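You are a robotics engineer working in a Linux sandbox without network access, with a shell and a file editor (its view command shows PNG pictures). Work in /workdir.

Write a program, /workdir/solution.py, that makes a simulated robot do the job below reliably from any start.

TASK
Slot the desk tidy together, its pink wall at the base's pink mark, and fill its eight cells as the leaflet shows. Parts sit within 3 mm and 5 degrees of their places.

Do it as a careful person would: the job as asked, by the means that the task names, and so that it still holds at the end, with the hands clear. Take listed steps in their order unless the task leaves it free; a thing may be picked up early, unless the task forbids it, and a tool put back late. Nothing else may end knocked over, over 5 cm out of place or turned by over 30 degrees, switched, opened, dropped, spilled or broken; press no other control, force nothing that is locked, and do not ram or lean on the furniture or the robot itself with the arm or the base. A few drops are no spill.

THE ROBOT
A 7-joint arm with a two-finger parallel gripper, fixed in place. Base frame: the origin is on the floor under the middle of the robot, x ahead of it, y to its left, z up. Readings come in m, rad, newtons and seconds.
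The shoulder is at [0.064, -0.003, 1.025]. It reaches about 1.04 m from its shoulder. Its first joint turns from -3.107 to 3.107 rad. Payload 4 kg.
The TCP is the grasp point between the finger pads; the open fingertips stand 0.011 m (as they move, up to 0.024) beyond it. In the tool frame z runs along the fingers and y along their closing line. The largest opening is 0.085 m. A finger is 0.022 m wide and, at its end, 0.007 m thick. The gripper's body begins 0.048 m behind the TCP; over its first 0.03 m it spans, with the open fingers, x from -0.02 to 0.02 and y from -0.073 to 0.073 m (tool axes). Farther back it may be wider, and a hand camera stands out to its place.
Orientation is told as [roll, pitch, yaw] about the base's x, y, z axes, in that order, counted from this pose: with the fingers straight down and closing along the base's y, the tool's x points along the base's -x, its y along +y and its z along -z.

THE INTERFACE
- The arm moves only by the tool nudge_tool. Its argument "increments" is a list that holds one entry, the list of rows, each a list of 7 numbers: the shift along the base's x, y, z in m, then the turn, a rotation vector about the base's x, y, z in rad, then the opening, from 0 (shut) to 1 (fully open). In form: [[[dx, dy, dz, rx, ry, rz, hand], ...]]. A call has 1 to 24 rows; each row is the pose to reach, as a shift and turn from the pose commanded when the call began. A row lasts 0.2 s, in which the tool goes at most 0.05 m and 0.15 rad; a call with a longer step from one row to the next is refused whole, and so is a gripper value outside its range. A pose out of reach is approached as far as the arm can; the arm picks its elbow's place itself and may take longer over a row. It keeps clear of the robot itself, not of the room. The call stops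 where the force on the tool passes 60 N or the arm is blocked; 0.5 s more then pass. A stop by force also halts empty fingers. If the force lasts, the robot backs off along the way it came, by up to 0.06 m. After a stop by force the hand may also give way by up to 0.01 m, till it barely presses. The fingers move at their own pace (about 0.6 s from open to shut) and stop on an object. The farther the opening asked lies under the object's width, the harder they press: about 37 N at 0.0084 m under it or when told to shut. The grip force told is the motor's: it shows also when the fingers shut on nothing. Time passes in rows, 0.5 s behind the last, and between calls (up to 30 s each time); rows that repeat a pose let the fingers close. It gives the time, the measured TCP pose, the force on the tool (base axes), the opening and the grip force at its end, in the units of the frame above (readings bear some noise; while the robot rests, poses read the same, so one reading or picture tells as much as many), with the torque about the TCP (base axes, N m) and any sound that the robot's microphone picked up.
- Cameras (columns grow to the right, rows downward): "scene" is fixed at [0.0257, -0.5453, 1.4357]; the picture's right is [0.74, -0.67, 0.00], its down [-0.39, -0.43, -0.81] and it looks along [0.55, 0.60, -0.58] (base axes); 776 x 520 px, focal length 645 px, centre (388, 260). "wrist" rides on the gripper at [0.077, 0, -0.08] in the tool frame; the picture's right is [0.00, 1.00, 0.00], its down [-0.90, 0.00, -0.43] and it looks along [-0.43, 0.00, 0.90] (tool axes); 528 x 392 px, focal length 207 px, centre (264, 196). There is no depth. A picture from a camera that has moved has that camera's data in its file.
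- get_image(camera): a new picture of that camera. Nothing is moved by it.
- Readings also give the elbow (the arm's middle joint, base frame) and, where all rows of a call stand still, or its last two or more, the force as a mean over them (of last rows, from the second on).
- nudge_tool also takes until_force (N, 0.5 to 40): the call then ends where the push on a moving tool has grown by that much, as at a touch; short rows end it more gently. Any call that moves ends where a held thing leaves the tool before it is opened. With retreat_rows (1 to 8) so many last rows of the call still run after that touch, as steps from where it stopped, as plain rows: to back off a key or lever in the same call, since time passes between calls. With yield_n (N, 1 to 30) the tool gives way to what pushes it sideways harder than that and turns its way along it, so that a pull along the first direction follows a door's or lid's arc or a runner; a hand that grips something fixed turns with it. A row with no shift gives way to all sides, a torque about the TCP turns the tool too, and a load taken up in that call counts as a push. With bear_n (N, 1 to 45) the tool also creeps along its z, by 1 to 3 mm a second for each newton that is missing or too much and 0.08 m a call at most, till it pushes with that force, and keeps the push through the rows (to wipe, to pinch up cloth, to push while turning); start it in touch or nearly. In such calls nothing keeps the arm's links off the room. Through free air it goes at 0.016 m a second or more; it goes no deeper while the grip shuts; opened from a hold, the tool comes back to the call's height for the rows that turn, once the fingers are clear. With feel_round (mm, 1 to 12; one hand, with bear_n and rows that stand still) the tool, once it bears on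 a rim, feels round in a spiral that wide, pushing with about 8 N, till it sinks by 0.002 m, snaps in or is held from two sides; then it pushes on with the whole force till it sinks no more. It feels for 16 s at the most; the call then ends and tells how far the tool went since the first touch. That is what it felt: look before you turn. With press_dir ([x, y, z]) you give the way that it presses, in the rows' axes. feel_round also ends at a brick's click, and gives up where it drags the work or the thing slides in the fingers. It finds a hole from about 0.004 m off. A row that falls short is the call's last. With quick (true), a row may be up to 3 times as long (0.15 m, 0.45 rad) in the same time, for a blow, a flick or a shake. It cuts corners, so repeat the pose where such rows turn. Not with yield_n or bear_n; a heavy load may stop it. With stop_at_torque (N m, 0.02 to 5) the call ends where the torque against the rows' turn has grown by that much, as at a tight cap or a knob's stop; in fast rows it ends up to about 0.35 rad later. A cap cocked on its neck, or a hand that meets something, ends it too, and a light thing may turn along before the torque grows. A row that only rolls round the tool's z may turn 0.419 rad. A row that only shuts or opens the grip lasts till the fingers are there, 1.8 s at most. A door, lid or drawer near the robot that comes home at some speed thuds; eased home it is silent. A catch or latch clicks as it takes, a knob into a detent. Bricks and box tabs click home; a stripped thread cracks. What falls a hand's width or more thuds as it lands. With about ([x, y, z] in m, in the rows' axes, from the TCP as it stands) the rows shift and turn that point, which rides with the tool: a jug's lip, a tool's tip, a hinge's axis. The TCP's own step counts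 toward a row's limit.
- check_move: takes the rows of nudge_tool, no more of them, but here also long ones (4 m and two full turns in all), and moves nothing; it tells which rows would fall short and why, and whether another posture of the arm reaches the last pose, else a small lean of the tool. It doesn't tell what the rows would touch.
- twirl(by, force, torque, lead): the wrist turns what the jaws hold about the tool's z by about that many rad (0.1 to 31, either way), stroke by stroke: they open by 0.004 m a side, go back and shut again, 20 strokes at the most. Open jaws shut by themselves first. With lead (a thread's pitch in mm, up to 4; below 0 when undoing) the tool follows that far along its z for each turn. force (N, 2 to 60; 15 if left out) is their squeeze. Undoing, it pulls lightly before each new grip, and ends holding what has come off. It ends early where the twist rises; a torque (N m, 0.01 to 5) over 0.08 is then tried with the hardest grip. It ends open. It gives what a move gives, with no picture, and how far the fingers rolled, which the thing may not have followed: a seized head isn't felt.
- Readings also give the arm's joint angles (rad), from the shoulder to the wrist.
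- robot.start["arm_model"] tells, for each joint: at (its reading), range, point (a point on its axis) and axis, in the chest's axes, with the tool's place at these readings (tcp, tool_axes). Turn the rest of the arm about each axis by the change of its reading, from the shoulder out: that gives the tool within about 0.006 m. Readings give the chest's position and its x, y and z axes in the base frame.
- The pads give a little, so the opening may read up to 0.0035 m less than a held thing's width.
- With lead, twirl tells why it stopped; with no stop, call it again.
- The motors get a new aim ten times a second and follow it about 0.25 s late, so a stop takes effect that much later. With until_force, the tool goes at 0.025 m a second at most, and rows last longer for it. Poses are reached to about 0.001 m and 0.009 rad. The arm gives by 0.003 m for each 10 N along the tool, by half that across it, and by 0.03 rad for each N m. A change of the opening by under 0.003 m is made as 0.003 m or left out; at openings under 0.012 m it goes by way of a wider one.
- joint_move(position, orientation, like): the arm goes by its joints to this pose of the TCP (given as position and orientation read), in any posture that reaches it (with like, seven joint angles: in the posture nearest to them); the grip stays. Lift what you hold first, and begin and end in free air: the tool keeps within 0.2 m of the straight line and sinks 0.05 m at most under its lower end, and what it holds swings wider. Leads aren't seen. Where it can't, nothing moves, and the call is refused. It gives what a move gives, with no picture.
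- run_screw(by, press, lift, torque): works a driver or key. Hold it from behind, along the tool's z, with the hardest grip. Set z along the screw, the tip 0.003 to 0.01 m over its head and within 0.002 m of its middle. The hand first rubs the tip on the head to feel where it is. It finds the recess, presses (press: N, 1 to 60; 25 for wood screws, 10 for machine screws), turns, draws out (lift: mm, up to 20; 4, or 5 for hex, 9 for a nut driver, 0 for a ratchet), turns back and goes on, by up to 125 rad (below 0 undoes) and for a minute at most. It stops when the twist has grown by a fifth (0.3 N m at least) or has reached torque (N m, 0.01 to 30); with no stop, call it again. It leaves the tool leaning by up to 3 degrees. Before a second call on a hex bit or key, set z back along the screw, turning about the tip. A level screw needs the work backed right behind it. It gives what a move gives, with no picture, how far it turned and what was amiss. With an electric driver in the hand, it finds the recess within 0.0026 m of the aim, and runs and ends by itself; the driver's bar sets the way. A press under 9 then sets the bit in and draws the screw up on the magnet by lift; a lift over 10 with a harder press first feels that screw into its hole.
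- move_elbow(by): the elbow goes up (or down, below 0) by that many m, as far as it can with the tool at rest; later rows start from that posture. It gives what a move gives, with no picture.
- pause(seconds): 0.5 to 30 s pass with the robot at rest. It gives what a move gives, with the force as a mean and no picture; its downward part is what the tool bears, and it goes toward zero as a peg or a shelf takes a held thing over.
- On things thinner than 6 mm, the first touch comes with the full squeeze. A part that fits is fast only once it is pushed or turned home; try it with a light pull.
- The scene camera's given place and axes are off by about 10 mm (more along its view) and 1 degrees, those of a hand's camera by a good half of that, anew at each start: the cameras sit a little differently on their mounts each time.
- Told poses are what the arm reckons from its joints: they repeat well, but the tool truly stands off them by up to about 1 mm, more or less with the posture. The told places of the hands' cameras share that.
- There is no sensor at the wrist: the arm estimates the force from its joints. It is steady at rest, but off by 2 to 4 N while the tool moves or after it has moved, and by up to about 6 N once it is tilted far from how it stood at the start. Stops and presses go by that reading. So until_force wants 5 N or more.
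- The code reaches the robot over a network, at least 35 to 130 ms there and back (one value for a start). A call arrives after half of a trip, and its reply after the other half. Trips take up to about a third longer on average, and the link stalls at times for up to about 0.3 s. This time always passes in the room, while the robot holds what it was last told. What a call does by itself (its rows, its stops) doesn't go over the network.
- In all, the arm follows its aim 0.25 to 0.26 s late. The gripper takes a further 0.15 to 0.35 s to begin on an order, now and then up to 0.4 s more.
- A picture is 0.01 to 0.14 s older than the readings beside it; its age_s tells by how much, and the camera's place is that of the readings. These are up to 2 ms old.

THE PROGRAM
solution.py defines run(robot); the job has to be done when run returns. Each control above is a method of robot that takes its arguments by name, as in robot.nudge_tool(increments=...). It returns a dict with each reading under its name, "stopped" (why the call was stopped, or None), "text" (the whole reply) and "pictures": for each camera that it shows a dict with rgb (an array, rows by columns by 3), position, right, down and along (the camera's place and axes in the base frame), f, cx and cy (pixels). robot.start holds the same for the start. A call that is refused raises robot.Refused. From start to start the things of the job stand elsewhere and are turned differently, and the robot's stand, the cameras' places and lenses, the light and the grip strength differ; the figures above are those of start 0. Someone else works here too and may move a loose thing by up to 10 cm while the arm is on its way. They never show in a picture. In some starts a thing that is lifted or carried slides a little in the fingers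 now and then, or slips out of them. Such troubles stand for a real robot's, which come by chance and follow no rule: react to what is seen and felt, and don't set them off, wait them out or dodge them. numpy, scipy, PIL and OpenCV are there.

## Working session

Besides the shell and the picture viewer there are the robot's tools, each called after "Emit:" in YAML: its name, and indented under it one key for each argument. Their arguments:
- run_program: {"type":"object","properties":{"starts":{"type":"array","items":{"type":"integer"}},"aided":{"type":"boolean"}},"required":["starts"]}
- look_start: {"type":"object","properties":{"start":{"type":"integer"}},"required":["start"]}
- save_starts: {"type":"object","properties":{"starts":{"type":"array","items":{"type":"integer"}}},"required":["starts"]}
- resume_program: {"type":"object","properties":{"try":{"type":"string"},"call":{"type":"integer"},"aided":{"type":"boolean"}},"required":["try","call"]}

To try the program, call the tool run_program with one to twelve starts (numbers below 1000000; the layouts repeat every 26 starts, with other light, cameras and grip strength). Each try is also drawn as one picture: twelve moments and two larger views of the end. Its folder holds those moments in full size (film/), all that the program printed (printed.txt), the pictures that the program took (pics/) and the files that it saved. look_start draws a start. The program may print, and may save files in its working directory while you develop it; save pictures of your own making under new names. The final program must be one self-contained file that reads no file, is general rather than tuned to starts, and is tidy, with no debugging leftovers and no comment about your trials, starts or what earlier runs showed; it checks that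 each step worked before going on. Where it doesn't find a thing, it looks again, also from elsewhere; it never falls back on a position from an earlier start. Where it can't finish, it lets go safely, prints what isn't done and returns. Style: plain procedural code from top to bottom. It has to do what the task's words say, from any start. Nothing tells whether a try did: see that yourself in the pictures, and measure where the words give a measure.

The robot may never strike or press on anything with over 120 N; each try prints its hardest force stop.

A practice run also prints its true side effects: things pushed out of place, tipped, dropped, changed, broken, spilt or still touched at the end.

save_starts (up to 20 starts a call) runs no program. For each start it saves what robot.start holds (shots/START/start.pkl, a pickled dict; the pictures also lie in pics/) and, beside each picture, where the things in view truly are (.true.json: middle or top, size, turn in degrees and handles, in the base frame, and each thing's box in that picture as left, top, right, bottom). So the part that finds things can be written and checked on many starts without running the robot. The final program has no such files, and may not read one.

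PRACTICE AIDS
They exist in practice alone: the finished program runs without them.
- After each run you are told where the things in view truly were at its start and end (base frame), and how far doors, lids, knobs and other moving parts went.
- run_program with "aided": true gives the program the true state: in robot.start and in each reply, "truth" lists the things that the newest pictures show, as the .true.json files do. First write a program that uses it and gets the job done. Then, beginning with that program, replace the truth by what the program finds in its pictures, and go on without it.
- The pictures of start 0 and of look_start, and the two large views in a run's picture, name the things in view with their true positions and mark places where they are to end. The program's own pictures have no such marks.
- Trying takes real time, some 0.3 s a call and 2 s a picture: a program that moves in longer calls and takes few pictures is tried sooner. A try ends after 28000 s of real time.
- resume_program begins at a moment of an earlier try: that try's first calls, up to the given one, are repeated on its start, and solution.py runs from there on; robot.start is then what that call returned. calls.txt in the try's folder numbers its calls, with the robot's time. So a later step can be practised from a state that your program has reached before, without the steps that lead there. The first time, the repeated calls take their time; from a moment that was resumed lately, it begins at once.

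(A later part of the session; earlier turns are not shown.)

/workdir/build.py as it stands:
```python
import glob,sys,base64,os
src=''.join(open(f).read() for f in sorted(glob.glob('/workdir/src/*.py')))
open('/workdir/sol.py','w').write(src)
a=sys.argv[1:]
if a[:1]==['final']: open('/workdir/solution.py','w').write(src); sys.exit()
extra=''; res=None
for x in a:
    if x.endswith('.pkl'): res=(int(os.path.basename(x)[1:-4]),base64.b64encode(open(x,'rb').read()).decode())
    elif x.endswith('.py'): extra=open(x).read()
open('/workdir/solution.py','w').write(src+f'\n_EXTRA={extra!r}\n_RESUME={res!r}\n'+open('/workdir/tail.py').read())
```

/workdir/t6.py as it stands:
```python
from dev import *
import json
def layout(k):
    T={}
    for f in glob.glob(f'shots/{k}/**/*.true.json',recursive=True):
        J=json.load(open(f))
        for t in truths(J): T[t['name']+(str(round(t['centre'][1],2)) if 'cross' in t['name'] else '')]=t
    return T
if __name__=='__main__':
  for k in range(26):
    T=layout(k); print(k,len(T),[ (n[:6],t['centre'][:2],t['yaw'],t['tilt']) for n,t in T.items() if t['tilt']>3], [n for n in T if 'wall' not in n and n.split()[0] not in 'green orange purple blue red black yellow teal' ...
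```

```bash
cd /workdir && cat src/f_steps.py; cat tail.py; cat x_drop.py; cat x_drop2.py
```

```text
# ---------------------------------------------------------------- handling

MOST_MOVES = 30


def confirm(w, views, one):
    """Checks in a new view that the thing and its neighbours are still in their places."""
    views.append(look(w))
    expected = one.pose
    if refit_loose(w, views, one) < 0.2 or not is_near(expected, one.pose, 0.012, 0.3):
        forget(one)
    moved = notice_moved(w, views[-1:]) if one.pose is not None else [one]
    if moved:
        raise Setback(f'the {moved[0].name} is not where it was')


def close_on(w, grip):
    """Shuts the fingers. A wall that they tip up needs a lift to lie flat between them."""
    if set_opening(w, 0, grip.width - 0.0005):
        return True
    low = w.aim
    if w.reply['grip_width'] > grip.width:
        drive(w, [drawn_in(shift(0, 0, 0.045) @ low)], touch=20, step=0.005)
        if set_opening(w, 0, grip.width - 0.0005):
            return True
        drive(w, [low], touch=7)
    set_opening(w, grip.opening)
    return False


def approach(w, one, way):
    """Brings the hand just over the thing, looking on the way. Gives the poses from there down to the grip."""
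    one.pose, grip, views = way.start, way.grip, []
    closing = (one.pose @ grip.reach)[:3, 1]
    slant = ((0, 0, 1) - closing[2] * closing) / (1 - closing[2] ** 2)
    rise = apply(one.pose, one.corners)[:, 2].max() + 0.012 - lowest(one.pose @ grip.reach, load_of(w))

    def above(height):
        return drawn_in(pose(slant * height) @ one.pose @ grip.reach)

    move(w, upright_path(w, w.aim)[1:])
    w.opening = grip.opening
    hover(w, shift(0, 0, 0.04) @ above(rise))
    confirm(w, views, one)
    move(w, [above(rise)])
    confirm(w, views, one)
    return above(rise), above(rise - 0.004), above(0)


def pick(w, one, way):
    """Takes the thing."""
    over, *down = approach(w, one, way)
    if not (drive(w, down, touch=9) and close_on(w, way.grip)):
        one.misses += 1
        drive(w, [over])
        forget(one)
        raise Setback(f'the fingers did not get hold of the {one.name}')
    w.held, w.way, w.grip = one, way, way.grip.tool


def push(w, one, way):
    """Pushes a fallen wall along with the shut fingers. Where it ends has to be seen."""
    _, *down = approach(w, one, way)
    goal = way.goal @ inverse(way.start) @ one.pose
    if drive(w, down, touch=9):
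        drive(w, [goal @ way.grip.tool], touch=9)
        one.pose = measured(w) @ inverse(way.grip.tool)
        drive(w, [one.pose @ way.grip.reach])
    forget(one)


def release(w, opening):
    one, w.held = w.held, None
    one.pose = measured(w) @ inverse(w.grip)
    set_opening(w, opening)


def height_over(w, place):
    """How far the held thing is above a pose."""
    return (measured(w) @ inverse(w.grip))[2, 3] - place[2, 3]


def check_held(w):
    """Looks how the held thing sits in the fingers, and gives the view."""
    view = look(w)
    if refit_held(w, view) < 0.15:
        raise Setback(f'the {w.held.name} has shifted in the fingers')
    return view


def line_up(w, *goals):
    """Brings the held part over the tidy and to some poses in the base's frame, with a look before each."""
    hover(w, w.base.pose @ goals[0] @ w.grip)
    for goal in goals:
        if refit_tidy(w, [check_held(w)]) < TIDY_SEEN:
            raise Setback('the tidy is not where it was')
        move(w, [drawn_in(w.base.pose @ goal @ w.grip)], touch=9)


def slot_long_wall(w, seat, wiggle):
    """Leans the wall so that one edge of its tabs finds the slots, draws it home and rights it."""
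    slots, from_edge = pose(seat[:3, 3]), pose((3 * MM, 0, 9 * MM), seat[:3, :3])

    def leaning(x, y, z, lean):
        return slots @ shift(x * MM, y * MM, z * MM) @ turn('y', -lean) @ from_edge

    def follow(*stations):
        drive(w, [w.base.pose @ leaning(*s) @ w.grip for s in stations], touch=18, step=0.003)
        return height_over(w, w.base.pose @ seat)

    line_up(w, leaning(0, 0, 35, 16), leaning(0, 0, 8, 16), leaning(0, 0, 4, 16))
    follow((0, 0, -2.3, 16), (-2, 1.2 * wiggle, -2.8, 16), (-4, -1.2 * wiggle, -3.2, 16), (-5.5, 0, -3.6, 16))
    return follow((-4.5, 0, -4.5, 11), (-4, 0, -6, 6)) < 0.007 and follow((-3.5, 0, -8, 2), (-3, 0, -10.5, 0)) < 0.005


def slot_cross_wall(w, seat, wiggle):
    """Lowers the wall in a zigzag until its notches have found the long walls, and on as far as the fingers can."""
    def follow(*stations, **manner):
        drive(w, [w.base.pose @ shift(x * MM, 0, z * MM) @ seat @ w.grip for x, z in stations], **manner)
        return height_over(w, w.base.pose @ seat) / MM

    line_up(w, *(shift(0, 0, z * MM) @ seat for z in (60, 46, 43)))
    top, sway, short = follow((0, 31), touch=7, step=0.003), 2.5 * wiggle, short_of_seat(w.held, w.grip) / MM
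    zigzag = [(x, top - down) for down, x in enumerate((sway, -sway, sway / 2, 0, 0), 1)]
    if follow(*zigzag, step=0.0015) > top - 3:
        return False
    return follow((0, short or -2), touch=10, step=0.004) < short + 4


def fill_cell(w, seat, wiggle):
    """Lowers the item into its cell until it stands."""
    line_up(w, *(shift(0, 0, z * MM) @ seat for z in (70, 66)))
    drive(w, [w.base.pose @ shift(0, 0, -0.003) @ seat @ w.grip], touch=7, step=0.005)
    return height_over(w, w.base.pose @ seat) < 0.008


def review(w, one):
    """Takes the hand away from the part in the tidy and looks how it sits."""
    move(w, upright_path(w, w.aim)[1:])
    set_opening(w, FULL_OPENING)
    crosswise = min(lookouts(w, one.pose[:, 3], ROUND_LOOKS), key=lambda tool: abs(tool[:3, 0] @ w.aim[:3, 0]))
    views = [look(w)] + look_from(w, [crosswise])
    refit_tidy(w, views)
    inspect(w, views, one, 0.75 if one.seatings < 3 else 1)


def put_in(w, one, seat):
    """Brings the held part into its seat and lets go of it there."""
    insert = {'long': slot_long_wall, 'cross': slot_cross_wall}.get(one.kind, fill_cell)
    if not any(insert(w, seat, wiggle) for wiggle in (1, 1.8, -1.4)):
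        raise Setback(f'the {one.name} does not go in')
    release(w, slight_opening(one))
    one.seatings += 1
    review(w, one)


def is_stuck(w, one):
    """Whether it is a cross wall that has found its notches but not gone home."""
    seat = w.base.pose @ one.seat
    rise = one.pose[2, 3] - seat[2, 3]
    return one.kind == 'cross' and rise < 0.03 and is_near(shift(0, 0, rise) @ seat, one.pose, 0.006, 0.15)


def press_home(w, one):
    """Presses a cross wall down with one fingertip on either side of the middle long wall."""
    one.presses += 1
    edge, opening = w.base.pose @ one.seat @ one.top_edge, 0.04
    tool = min((edge @ tool_pose((0, 0, -0.002), spin) @ shift(0, 0, -fingertip(opening)) for spin in (90, -90)),
               key=strain)
    move(w, upright_path(w, w.aim)[1:])
    w.opening = opening
    travel(w, shift(0, 0, 0.04) @ tool)
    drive(w, [tool], touch=10 + 5 * one.presses, step=0.005)
    review(w, one)


def lower(w, goal):
    """Lowers the held thing from above a pose until it touches. Gives how far it stays above that pose."""
    hover(w, goal @ w.grip)
    drive(w, upright_path(w, shift(0, 0, -0.008) @ goal @ w.grip)[::-1], touch=7, step=0.005)
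    return height_over(w, goal)


def set_down(w, one, goal):
    """Sets the held thing down in this pose. A wall that isn't stood upright will come to rest by itself."""
    flops = one.is_wall and tilt(goal[:3, 2]) > 30
    hover(w, goal @ w.grip)
    if not flops:
        check_held(w)
    if lower(w, goal) > 0.012:
        raise Setback(f'something is in the way of the {one.name}')
    release(w, w.way.grip.opening)
    one.pose = goal
    if flops:
        forget(one)


def put_aside(w):
    """Sets the held thing down on a free spot of the mat, however it hangs in the fingers."""
    one, rest = w.held, pose(rotation=w.way.goal[:3, :3])
    one.pose = measured(w) @ inverse(w.grip)
    _, goal = best_station(w, one, mat_places(w, one, rest), w.grip, w.way.grip.opening, obstacles_of(w, one), 0.012)
    if goal is None:
        raise Setback(f'there is no room for the {one.name} on the mat')
    lower(w, goal)
    release(w, w.way.grip.opening)
    forget(one)


# ---------------------------------------------------------------- the job

def misfit(w, one):
    """How far the thing is from its seat, as a share of the 3 mm or 5 degrees allowed, and that seat."""
    seat = max((seat for _, seat in seats_of(w, one)), key=lambda seat: np.trace(seat[:3, :3].T @ one.pose[:3, :3]))
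    miss = untwist(inverse(seat @ pose(one.middle)) @ one.pose @ pose(one.middle))
    angle = np.degrees(np.linalg.norm(miss[3:5] if one.kind == 'tube' else miss[3:]))
    return max(np.linalg.norm(miss[:3] * (1, 1, 0.6)) / 0.003, angle / 5), seat


def inspect(w, views, one, allowed):
    """Measures a part that should be in its seat, and counts it as placed if it is."""
    starts = [one.pose, misfit(w, one)[1]]
    if best_fit(w, views, one, known(w, one), starts, slack_of(3, 3, 3, 3, 3, 3), (8, 5, 3, 2)) < 0.15:
        forget(one)
        raise Setback(f'the {one.name} is not seen in its place')
    share, seat = misfit(w, one)
    one.placed = share < allowed
    if one.placed and one.is_wall:
        one.pose = seat
        for slot in w.base.pieces:
            if slot.colour == 'hole' and abs(slot.corners[:, 0].mean() - one.seat[0, 3]) < 0.01:
                slot.colour = 'wood'


def inspect_all(w, parts):
    """Looks at the tidy from all sides and measures these parts."""
    move(w, upright_path(w, w.aim)[1:])
    set_opening(w, FULL_OPENING)
    views = look_from(w, lookouts(w, w.base.pose[:, 3], ROUND_LOOKS))
    refit_tidy(w, views)
    for one in parts:
        inspect(w, views, one, 1)


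def advance(w, one):
    """Makes one move that brings the part nearer to its seat."""
    one.moves += 1
    lost = [other for other in w.things if other.pose is None and (other is one or other.last_seen is not None)]
    if lost:
        survey(w, lost[0])
        if one.pose is not None and misfit(w, one)[0] < 0.75:
            inspect_all(w, [one])
        return
    if is_stuck(w, one) and one.presses < 3:
        press_home(w, one)
        return
    moved, way = plan_next(w, one)
    if not way:
        if misfit(w, one)[0] < 1.5:
            inspect_all(w, [one])
        if not one.placed:
            forget(one)
            raise Setback(f'there is no room to take the {one.name}')
    elif way.action == 'push':
        push(w, one, way)
    elif way.action == 'seat':
        seat = inverse(w.base.pose) @ way.goal
        pick(w, one, way)
        put_in(w, one, seat)
    else:
        pick(w, moved, way)
        set_down(w, moved, way.goal)


def recover(w):
    """Gets the hand up and away, looks what has been pushed, and sets down what is held."""
    if drive(w, upright_path(w, w.aim, 0.08)[1:]) or lowest(measured(w), load_of(w)) > ceiling(w) + 0.05:
        swing_home(w)
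    if w.base.placed:
        refind_tidy(w, [look(w)])
    if w.held:
        put_aside(w)


def attempt(w, step, *arguments):
    """Takes a step; after a setback it says what went wrong, and recovers."""
    for _ in range(4):
        try:
            step(w, *arguments)
            return
        except (Setback, w.robot.Refused) as setback:
            print(f'Setback: {setback}.')
            step, arguments = recover, ()


def work(w):
    """Puts the parts in, in their order, until a last look shows them all in place or one of them can't be done."""
    while not w.held:
        if not next_part(w):
            attempt(w, inspect_all, w.things[1:])
        one = next_part(w)
        if not one or one is w.base or one.moves >= MOST_MOVES:
            return
        attempt(w, advance, one)


def run(robot):
    base = make_base()
    w = SimpleNamespace(robot=robot, reply=robot.start, opening=FULL_OPENING, held=None, way=None, grip=None,
                        offset=np.zeros(3), offsets=[], table=TABLE, mat=MAT, scenery=[], ignored=[], reserved=[],
                        base=base, things=[base] + make_parts(), random=np.random.default_rng(0))
    w.aim = measured(w)
    for _ in range(3):
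        if not base.placed:
            attempt(w, get_bearings)
    work(w)
    attempt(w, recover)
    undone = [one.name for one in w.things[1:] if not one.placed]
    print('Not in place: ' + ', '.join(undone) + '.' if undone else 'The desk tidy is put together and filled.')


# ======== development wrapper
import pickle as _pk, time as _tm, traceback as _tb, sys as _sys
np.set_printoptions(suppress=True, precision=1, linewidth=200)
_L = []; _W = [None]; _S = dict(n=0, truth={}, rec=[], depth=0)
def _log(*a):
    _L.append(f"{_S['n']:4d} " + ' ' * _S['depth'] + ' '.join(str(x) for x in a))
class _Rec:
    def __init__(s, robot): s._r = robot; s.start = robot.start; s.Refused = robot.Refused; _S['rec'].append(('start', {}, s._strip(robot.start)))
    def _strip(s, r): return {k: ({c: {a: b for a, b in p.items() if a != 'rgb'} for c, p in v.items()} if k == 'pictures' else v) for k, v in r.items()}
    def __getattr__(s, name):
        def call(**kw):
            try: r = getattr(s._r, name)(**kw)
            except Exception as e:
                _log('REFUSED', name, e); _S['rec'].append((name, kw, str(e))); raise
            _S['n'] += 1; _S['rec'].append((name, kw, s._strip(r)))
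            t = r.get('truth')
            if t: _S['truth'] = t['things'] if isinstance(t, dict) else t
            if r.get('stopped'): _log('STOP', r['stopped'][:150])
            for l in r.get('text', '').split('\n'):
                if l.split(':')[0] not in r and not l.startswith('joints allow') and name == 'nudge_tool' and not r.get('stopped'): _log('TEXT', l[:170])
            return r
        return call
def _true(one):
    if one is None or one.pose is None or not _S['truth']: return ''
    c = apply(one.pose, one.middle)
    T = [t for t in _S['truth'] if (('cross' in t['name']) if one.kind == 'cross' else one.colour in t['name'].split()[:2] and ('wall' in t['name']) == (one.kind == 'long'))]
    if not T: return 'notruth'
    t = min(T, key=lambda t: np.linalg.norm(c - t['centre']))
    return f"err{(c - t['centre']) * 1000} tilt {tilt(one.pose[:3, 2]):.1f}/{t['tilt']} yaw {heading(one.pose[:, 0]):.1f}/{t['yaw']}"
def _six(m): v = untwist(m); return np.r_[v[:3] * 1000, np.degrees(v[3:])]
def _wrap(name, pre=None, post=None):
    if name not in globals(): return
    f = globals()[name]
    def g(*a, **k):
        keep = pre(*a, **k) if pre else None
        _S['depth'] += 1
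        try: r = f(*a, **k)
        except Setback as e:
            if getattr(e, 'said', 0) == 0: _log('SETBACK', e); e.said = 1
            raise
        finally: _S['depth'] -= 1
        if post: post(r, keep, *a, **k)
        return r
    globals()[name] = g
def _save(w):
    r, w.robot = w.robot, None
    try: _pk.dump(w, open(f"w{_S['n']}.pkl", 'wb'))
    finally: w.robot = r
def _adv(w, one): _W[0] = w; _save(w); _log('== ADVANCE', one.name, 't', w.reply['clock'], 'cpu', round(_tm.process_time()))
def _drv(r, k, w, way, touch=None, **kw):
    e = _six(inverse(way[-1]) @ measured(w)); d = (measured(w)[:3, 3] - way[-1][:3, 3]) * 1000
    if touch or not r or np.abs(e[:3]).max() > 1.5 or np.abs(e[3:]).max() > 0.8:
        _log('drive', r, 'touch', touch, 'miss', d, e[3:], 'F', np.array(w.reply['contact_force']), 'w', w.reply['grip_width'], *(['J', np.array(w.reply['joint angles'])] if not r and not touch else []))
def _pick(w, one, way):
    g = way.grip.tool
    _log('pick', one.name, 'at', way.start[:3, 3] * 1000, 'grip', g[:3, 3] * 1000, 'lean', round(tilt(-g[:3, 2])), 'spin', round(np.degrees(to_numbers(way.start @ way.grip.reach)[5])), 'open', way.grip.opening, 'seat' if way.action == 'seat' else (way.action, (way.goal[:3, 3] * 1000).round().tolist(), round(tilt(way.goal[:3, 2]))), 'handtilt', round(tilt(-(way.start @ way.grip.reach)[:3, 2])))
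def _loc(r, k, w, *a, **kw):
    for o in k: _log('located', o.name, None if o.pose is None else apply(o.pose, o.middle) * 1000, _true(o))
def _mis(r, k, w, one):
    _log('misfit', one.name, round(r[0], 2), _six(inverse(r[1] @ pose(one.middle)) @ one.pose @ pose(one.middle)), _true(one))
_wrap('advance', _adv)
_wrap('drive', None, _drv)
_wrap('approach', _pick)
_wrap('press_home', lambda w, o: _log('PRESS', o.name))
_wrap('recover', lambda w: _log('RECOVER'))
_wrap('put_aside', lambda w: _log('ASIDE'))
_wrap('refind_tidy', lambda w, *a: w.base.pose, lambda r, k, w, *a: _log('refind', _six(inverse(k) @ w.base.pose)[[0, 1, 2, 5]]))
_wrap('survey', lambda w, one: _log('SURVEY', one.name))
_wrap('inspect_all', lambda w, p: (_save(w), _log('== INSPECT', len(p), 't', w.reply['clock'], 'cpu', round(_tm.process_time()))))
_wrap('locate', lambda w, *a, **k: [o for o in w.things if o.pose is None], _loc)
for _n in ('search', 'hunt'): _wrap(_n, None, lambda r, k, w, v, one, *a, _n=_n: _log(_n, one.name, sorted([round(float(x[0]), 2) for x in r])[::-1][:8]))
for _n in ('slot_long_wall', 'slot_cross_wall', 'fill_cell'): _wrap(_n, None, lambda r, k, w, seat, *a, _n=_n: _log('insert' if r else 'NOT IN', round(height_over(w, w.base.pose @ seat) * 1000, 1)))
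_wrap('calibrate', None, lambda r, k, w, v, *a: len(v) > 6 and _log('calibrate', len(v), round(r, 2), w.base.pose[:3, 3] * 1000, round(heading(w.base.pose[:, 0]), 2)))
_wrap('set_opening', None, lambda r, k, w, o, *a: (o == 0 or not r) and _log('grip', r, w.reply['grip_width'], w.reply['grasp_force']))
_wrap('refit_loose', lambda w, v, one: one.pose, lambda r, k, w, v, one: _log('loose', one.name, round(r, 2), _six(inverse(k) @ one.pose), _true(one)))
_wrap('refit_held', lambda w, *a: w.grip, lambda r, k, w, *a: _log('held', round(r, 2), _six(k @ inverse(w.grip)), _true(w.held)))
_wrap('refit_tidy', lambda w, *a: w.base.pose, lambda r, k, w, *a: _log('tidy', round(r, 2), _six(inverse(k) @ w.base.pose)[[0, 1, 2, 5]]))
_wrap('misfit', None, _mis)
_wrap('best_fit', None, lambda r, k, w, v, one, o, st, sl, *a: _sys._getframe(2).f_code.co_name == 'inspect' and _log('inspect', one.name, round(r, 2)))
_wrap('coverage', None, lambda r, k, w, v, one, *a: _sys._getframe(2).f_code.co_name in ('<listcomp>', 'notice_moved') and r[1] > 300 and r[0] < 0.5 and _log('LOWCOVER', one.name, round(r[0], 2), round(r[1])))
exec(_EXTRA)
_run = run
def run(robot):
    try:
        if _RESUME:
            w = _pk.loads(__import__('base64').b64decode(_RESUME[1])); _S['n'] = _RESUME[0]; [vars(w).setdefault(k, []) for k in ('ignored', 'reserved')]; [vars(o).setdefault(k, 0) for o in w.things for k in ('presses', 'misses')]; w.random = np.random.default_rng(0); [vars(o).setdefault('edges', q.edges) for o, q in zip(w.things[1:9], make_parts())]; [vars(r).update(vars(thing('rack','rack','wood',[block('wood',(-31,41),(-11.5,11.5),(0,16))])) | dict(pose=r.pose)) for r in w.scenery[5:]]; w.scenery[1] = make_scenery(w, w.scenery[0].pose, *(2000 * w.scenery[0].corners.max(0)[:2]))[1]; w.robot = _Rec(robot);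 work(w); attempt(w, recover)
        else: _run(_Rec(robot))
    except BaseException:
        _log(_tb.format_exc()); print("CRASH", _L[-1][-200:] if "SystemExit" not in _L[-1] else "")
    finally:
        open('log.txt', 'w').write('\n'.join(_L) + '\n'); _pk.dump(_S['rec'], open('rec.pkl', 'wb'))
# practice only: lets go of each part once on its way, to exercise the recovery
KINDS=('long','cross'); LAST=9
_pick0=pick; _dropped=set(); _rng=[None]
def pick(w,one,way):
    _pick0(w,one,way)
    if _rng[0] is None: _rng[0]=np.random.default_rng(int(w.reply['clock']*1000))
    R=_rng[0]
    if one.kind in KINDS and R.random()<(0.5 if one.name not in _dropped else 0.08):
        _dropped.add(one.name)
        goal=way.goal@w.grip; up=upright_path(w,w.aim); down=upright_path(w,goal)[::-1]
        path=[p for a,b in zip(up,up[1:]) for p in between(a,b,0.02)]+[raised(w,p,load_of(w)) for p in between(up[-1],down[0],0.02)]
        n=sum(len(between(a,b,0.02)) for a,b in zip(up,up[1:])); k=R.integers(max(2,n//2),n+1) if R.random()<0.55 else R.integers(n,len(path)); drive(w,path[:k+1]); _log('LETGO',one.name,k,len(path)); drive(w,[drawn_in(shift(0,0,0.01)@w.aim@turn('x',R.choice([-1,1])*R.uniform(4,14))@turn('y',R.uniform(-8,8)))])
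        set_opening(w,way.grip.width+0.012); set_opening(w,0,0.0001); check_grip(w)
def work(w):
    while not w.held:
        one=next_part(w)
        if not one or one is w.base or one.moves>=MOST_MOVES or (LAST<17 and one is w.things[LAST]): return
        attempt(w,advance,one)
# practice only: lets go of each part once on its way, to exercise the recovery
KINDS=('box','tube'); LAST=17
_pick0=pick; _dropped=set(); _rng=[None]
def pick(w,one,way):
    _pick0(w,one,way)
    if _rng[0] is None: _rng[0]=np.random.default_rng(int(w.reply['clock']*1000))
    R=_rng[0]
    if one.kind in KINDS and one.name not in _dropped and R.random()<0.7:
        _dropped.add(one.name)
        goal=way.goal@w.grip; up=upright_path(w,w.aim); down=upright_path(w,goal)[::-1]
        path=[p for a,b in zip(up,up[1:]) for p in between(a,b,0.02)]+[raised(w,p,load_of(w)) for p in between(up[-1],down[0],0.02)]
        k=R.integers(2,len(path)); drive(w,path[:k+1]); _log('LETGO',one.name,k,len(path))
        set_opening(w,way.grip.width+0.012); set_opening(w,0,0.0001); check_grip(w)
def work(w):
    while not w.held:
        one=next_part(w)
        if not one or one is w.base or one.moves>=MOST_MOVES or (LAST<17 and one is w.things[LAST]): return
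        attempt(w,advance,one)
```

```bash
cd /workdir && cat t8.py | head -60; awk 'length>120{print FILENAME": "FNR}' src/*.py; (time python t8.py 0 1 2 3 4 5 6 7 8 9 10 11 12 > o1.txt 2>&1 &) ; time python t8.py 13 14 15 16 17 18 19 20 21 22 23 24 25 > o2.txt 2>&1; sleep 20; cat o1.txt o2.txt | cut -c1-220
```

```text
from dev import *
from t6 import layout
def world(k):
    T=layout(k); pk=T['long pink wall']['centre']; bx,by=pk[0]-0.025,pk[1]-0.285
    w=SimpleNamespace(table=0.74,mat=0.746,held=None,ignored=[],reserved=[],random=np.random.default_rng(0)); w.base=make_base(); w.base.pose=shift(bx,by,0.761); w.base.placed=True
    P=make_parts(); w.things=[w.base]+P
    for o in P:
        if o.kind=='long': o.pose=shift(*T[f'long {o.colour} wall']['centre'][:2],0.755)@turn('z',90)
        elif o.kind=='cross': o.pose=shift(bx+0.075,by-0.135-0.05*int(o.name[-1]),0.746)
        else:
            t=[t for n,t in T.items() if n.split()[0]==o.colour and 'wall' not in n][0]
            if t['tilt']>45:
                want=180 if t['centre'][0]<0.5 else -90
                a=want+(t['yaw']-want+45)%90-45
                o.pose=shift(*t['centre'])@turn('z',a)@turn('y',90)@shift(0,0,-o.top/2)
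            else: o.pose=shift(*t['centre'])@turn('y',-t['tilt'])@turn('z',t['yaw'])@shift(0,0,-o.top/2)
    w.scenery=make_scenery(w,shift(bx,by,0.746),318,836)
    return w,P
def desc(w,o,way):
    s,G,e,seat=way.start,way.grip,way.goal,way.action=='seat'; g=G.tool; ob=known(w,o)+w.scenery
    a=clearance(w,apply(s@G.reach,hand_points(G.opening)),ob); b=clearance(w,apply(e@g,hand_points(slight_opening(o) if seat else G.opening)),ob)
    n=to_numbers(s@G.reach); m=to_numbers(e@g)
    return f"{o.name[:6] if o.kind!='cross' else 'X'}{'' if seat else '>'+('P' if way.action=='push' else 's' if tilt(e[:3,2])<30 else 't' if tilt(e[:3,2])>120 else 'l')+'>'}[{g[0,3]*1000:.0f},{(o.top-g[2,3])*1000:.0f},L{tilt(-g[:3,2]):.0f} o{G.opening*1000:.0f} s{np.degrees(n[5]):.0f}/{np.degrees(m[5]):.0f} c{a*1000:.0f}/{b*1000:.1f}]"
def chain(w,o,show,its=12):
    line=[]
    for it in range(its):
        o.moves+=1; m,way=plan_next(w,o)
        if not way:
            if o.moves==1: continue
            line.append('FAIL '+o.name); break
        seat=way.action=='seat'
        if not seat or show or line: line.append(desc(w,m,way)+('' if seat else str((way.goal[:2,3]-w.base.pose[:2,3]).round(2).tolist())))
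        m.pose=way.goal
        if m.is_wall and way.action=='carry' and not standing(m):
            if 1:
                c=apply(m.pose,m.middle); z=(0.771 if c[1]>w.base.pose[1,3] else 0.765) if tilt(m.pose[:3,2])<120 else 0.749
                m.pose=shift(c[0],c[1],z)@turn('z',heading(m.pose[:,0]))@turn('x',90*np.sign(m.pose[2,1]))@pose(-m.middle)
        if seat: o.placed=True; break
    else: line.append('LOOP')
    return line
if __name__=='__main__':
  for k in map(int,sys.argv[1:]):
    w,P=world(k); t0=time.time(); line=[]
    n=[len(lookouts(w,w.base.pose[:,3],L)) for L in (CLOSE_LOOKS,ROUND_LOOKS,WIDE_LOOKS)]
    for o in P:
        line+=chain(w,o,k==0)
        o.pose=w.base.pose@o.seat
    print(k,round(time.time()-t0),n,' '.join(line),flush=True)
0 13 [5, 4, 6] orange>s>[-3,9,L12 o56 s50/30 c22/30.0][-0.12, 0.23] pink w[0,-5,L15 o26 s90/90 c6/18.3] yellow[0,-4,L30 o26 s90/90 c6/23.5] teal w[-24,5,L50 o26 s90/90 c22/10.0] X[6,7,L0 o26 s0/0 c19/-2.5] X[6,7,L0 o26 s
1 9 [5, 4, 6] yellow>s>[12,17,L55 o56 s9/180 c10/21.1][-0.12, 0.27] yellow[-3,-5,L12 o56 s35/50 c30/2.3]
2 8 [5, 4, 6] 
3 8 [5, 4, 6] 
13 8 [5, 4, 6] purple>s>[8,29,L55 o56 s-2/180 c9/15.6][-0.13, 0.28] purple[0,9,L0 o56 s45/55 c30/4.6]
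14 10 [5, 4, 6] orange>l>[10,35,L90 o56 s-32/60 c20/20.4][0.01, -0.3] orange>s>[7,28,L45 o56 s60/-180 c8/12.2][-0.04, -0.35] orange[0,9,L0 o56 s-0/90 c30/4.6]
15 10 [5, 4, 6] green >l>[10,75,L105 o56 s-1/-90 c14/14.1][-0.04, -0.34] green >s>[8,54,L55 o56 s-90/90 c9/14.1][-0.04, -0.31] green [0,25,L0 o56 s-15/10 c30/5.4]
16 7 [5, 4, 6] 
Traceback (most recent call last):
  File "/workdir/t8.py", line 43, in <module>
    w,P=world(k); t0=time.time(); line=[]
        ~~~~~^^^
  File "/workdir/t8.py", line 11, in world
    t=[t for n,t in T.items() if n.split()[0]==o.colour and 'wall' not in n][0]
      ~~~~~~~~~~~~~~~~~~~~~~~~~~~~~~~~~~~~~~~~~~~~~~~~~~~~~~~~~~~~~~~~~~~~~~^^^
IndexError: list index out of range
real	0m35.543s
user	0m35.314s
sys	0m0.060s
```

```bash
cd /workdir && python t8.py 18 19 20 21 22 23 24 25 > o2.txt 2>&1; sleep 15; cat o1.txt o2.txt | cut -c1-260; python build.py; python - <<'E'
import ast;ast.parse(open('/workdir/solution.py').read())
E
```

```text
0 13 [5, 4, 6] orange>s>[-3,9,L12 o56 s50/30 c22/30.0][-0.12, 0.23] pink w[0,-5,L15 o26 s90/90 c6/18.3] yellow[0,-4,L30 o26 s90/90 c6/23.5] teal w[-24,5,L50 o26 s90/90 c22/10.0] X[6,7,L0 o26 s0/0 c19/-2.5] X[6,7,L0 o26 s0/0 c19/-2.5] X[6,7,L0 o26 s0/0 c19/-2.5
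1 9 [5, 4, 6] yellow>s>[12,17,L55 o56 s9/180 c10/21.1][-0.12, 0.27] yellow[-3,-5,L12 o56 s35/50 c30/2.3]
2 8 [5, 4, 6] 
3 8 [5, 4, 6] 
4 22 [5, 4, 6] yellow>l>[10,25,L90 o56 s1/0 c20/20.4][-0.07, 0.37] yellow>s>[8,19,L55 o56 s0/180 c9/15.3][-0.08, 0.37] yellow[-3,-5,L12 o56 s55/50 c30/2.3] teal s>l>[10,29,L90 o53 s-1/90 c15/15.9][-0.08, 0.41] teal s>s>[12,20,L55 o53 s90/-90 c13/22.8][-0.1, 0.
5 12 [4, 4, 6] green >l>[10,62,L105 o56 s3/-120 c8/14.1][-0.11, -0.4] green >s>[8,54,L55 o56 s-120/-180 c9/30.0][-0.1, -0.38] green [0,25,L0 o56 s-45/10 c30/5.4]
6 9 [5, 4, 6] orange>l>[-10,17,L75 o56 s167/-120 c14/11.7][0.0, -0.26] orange>s>[8,14,L55 o56 s60/-90 c9/17.6][-0.05, -0.36] orange[0,9,L0 o56 s-0/90 c30/4.6]
7 17 [5, 4, 6] blue b>l>[-10,47,L90 o56 s-73/-90 c20/20.4][-0.09, -0.29] blue b>s>[7,26,L45 o56 s90/120 c8/18.5][-0.09, -0.28] blue b[0,-1,L0 o56 s-60/90 c30/8.6] red po>l>[10,28,L105 o56 s-7/-90 c14/14.1][-0.06, -0.32] red po>s>[8,19,L55 o56 s-90/-150 c9/15.3
8 14 [5, 4, 6] red po>l>[10,28,L105 o56 s-4/60 c14/14.1][-0.05, -0.22] red po>s>[8,19,L55 o56 s60/-150 c9/15.3][-0.09, -0.22] red po[3,-8,L12 o56 s-5/130 c30/2.9]
9 11 [5, 4, 6] orange>s>[8,29,L55 o56 s-32/180 c9/30.0][-0.12, 0.34] orange[0,9,L0 o56 s90/90 c30/4.6] teal s>s>[12,20,L55 o53 s-1/180 c12/30.0][-0.12, 0.2] teal s[0,-1,L0 o53 s40/40 c30/3.4]
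10 8 [5, 4, 6] 
11 7 [5, 4, 6] 
12 14 [5, 4, 6] orange>l>[10,35,L90 o56 s-13/-90 c19/20.4][-0.04, -0.4] orange>s>[8,29,L55 o56 s-90/90 c9/13.1][-0.07, -0.37] orange[0,9,L0 o56 s0/90 c30/4.6] blue b>l>[10,33,L90 o56 s11/30 c20/20.4][-0.06, -0.32] blue b>s>[8,27,L55 o56 s30/-180 c9/20.6][-0.07
18 12 [5, 4, 6] purple>l>[10,35,L90 o56 s1/0 c20/20.4][-0.03, 0.39] purple>s>[8,29,L55 o56 s0/180 c9/30.0][-0.08, 0.36] purple[0,9,L0 o56 s50/55 c30/4.6]
19 8 [5, 4, 6] yellow>s>[8,19,L55 o56 s0/180 c9/15.3][-0.12, 0.33] yellow[-3,-5,L12 o56 s40/50 c30/2.3]
20 7 [4, 4, 6] 
21 12 [5, 4, 6] green >l>[14,63,L105 o56 s3/90 c24/8.4][-0.12, -0.04] green >s>[7,53,L45 o56 s90/-150 c8/24.0][-0.12, -0.18] green [0,25,L0 o56 s-15/10 c30/5.4]
22 7 [5, 4, 6] 
23 11 [5, 4, 6] orange>s>[0,9,L0 o56 s6/60 c22/30.0][-0.12, 0.25] pink w[0,-5,L15 o26 s90/90 c6/18.3] blue b>l>[10,33,L90 o56 s-22/90 c10/20.4][-0.09, 0.41] blue b>s>[8,27,L55 o56 s90/180 c9/30.0][-0.09, 0.39] blue b[0,-1,L0 o56 s90/90 c30/8.6]
24 9 [5, 4, 6] 
25 14 [5, 4, 6] teal s>l>[10,31,L105 o53 s-1/120 c8/9.7][-0.13, 0.39] teal s>s>[12,20,L55 o53 s120/-90 c13/22.8][-0.13, 0.38] teal s[0,-1,L0 o53 s50/-40 c30/3.4]
```

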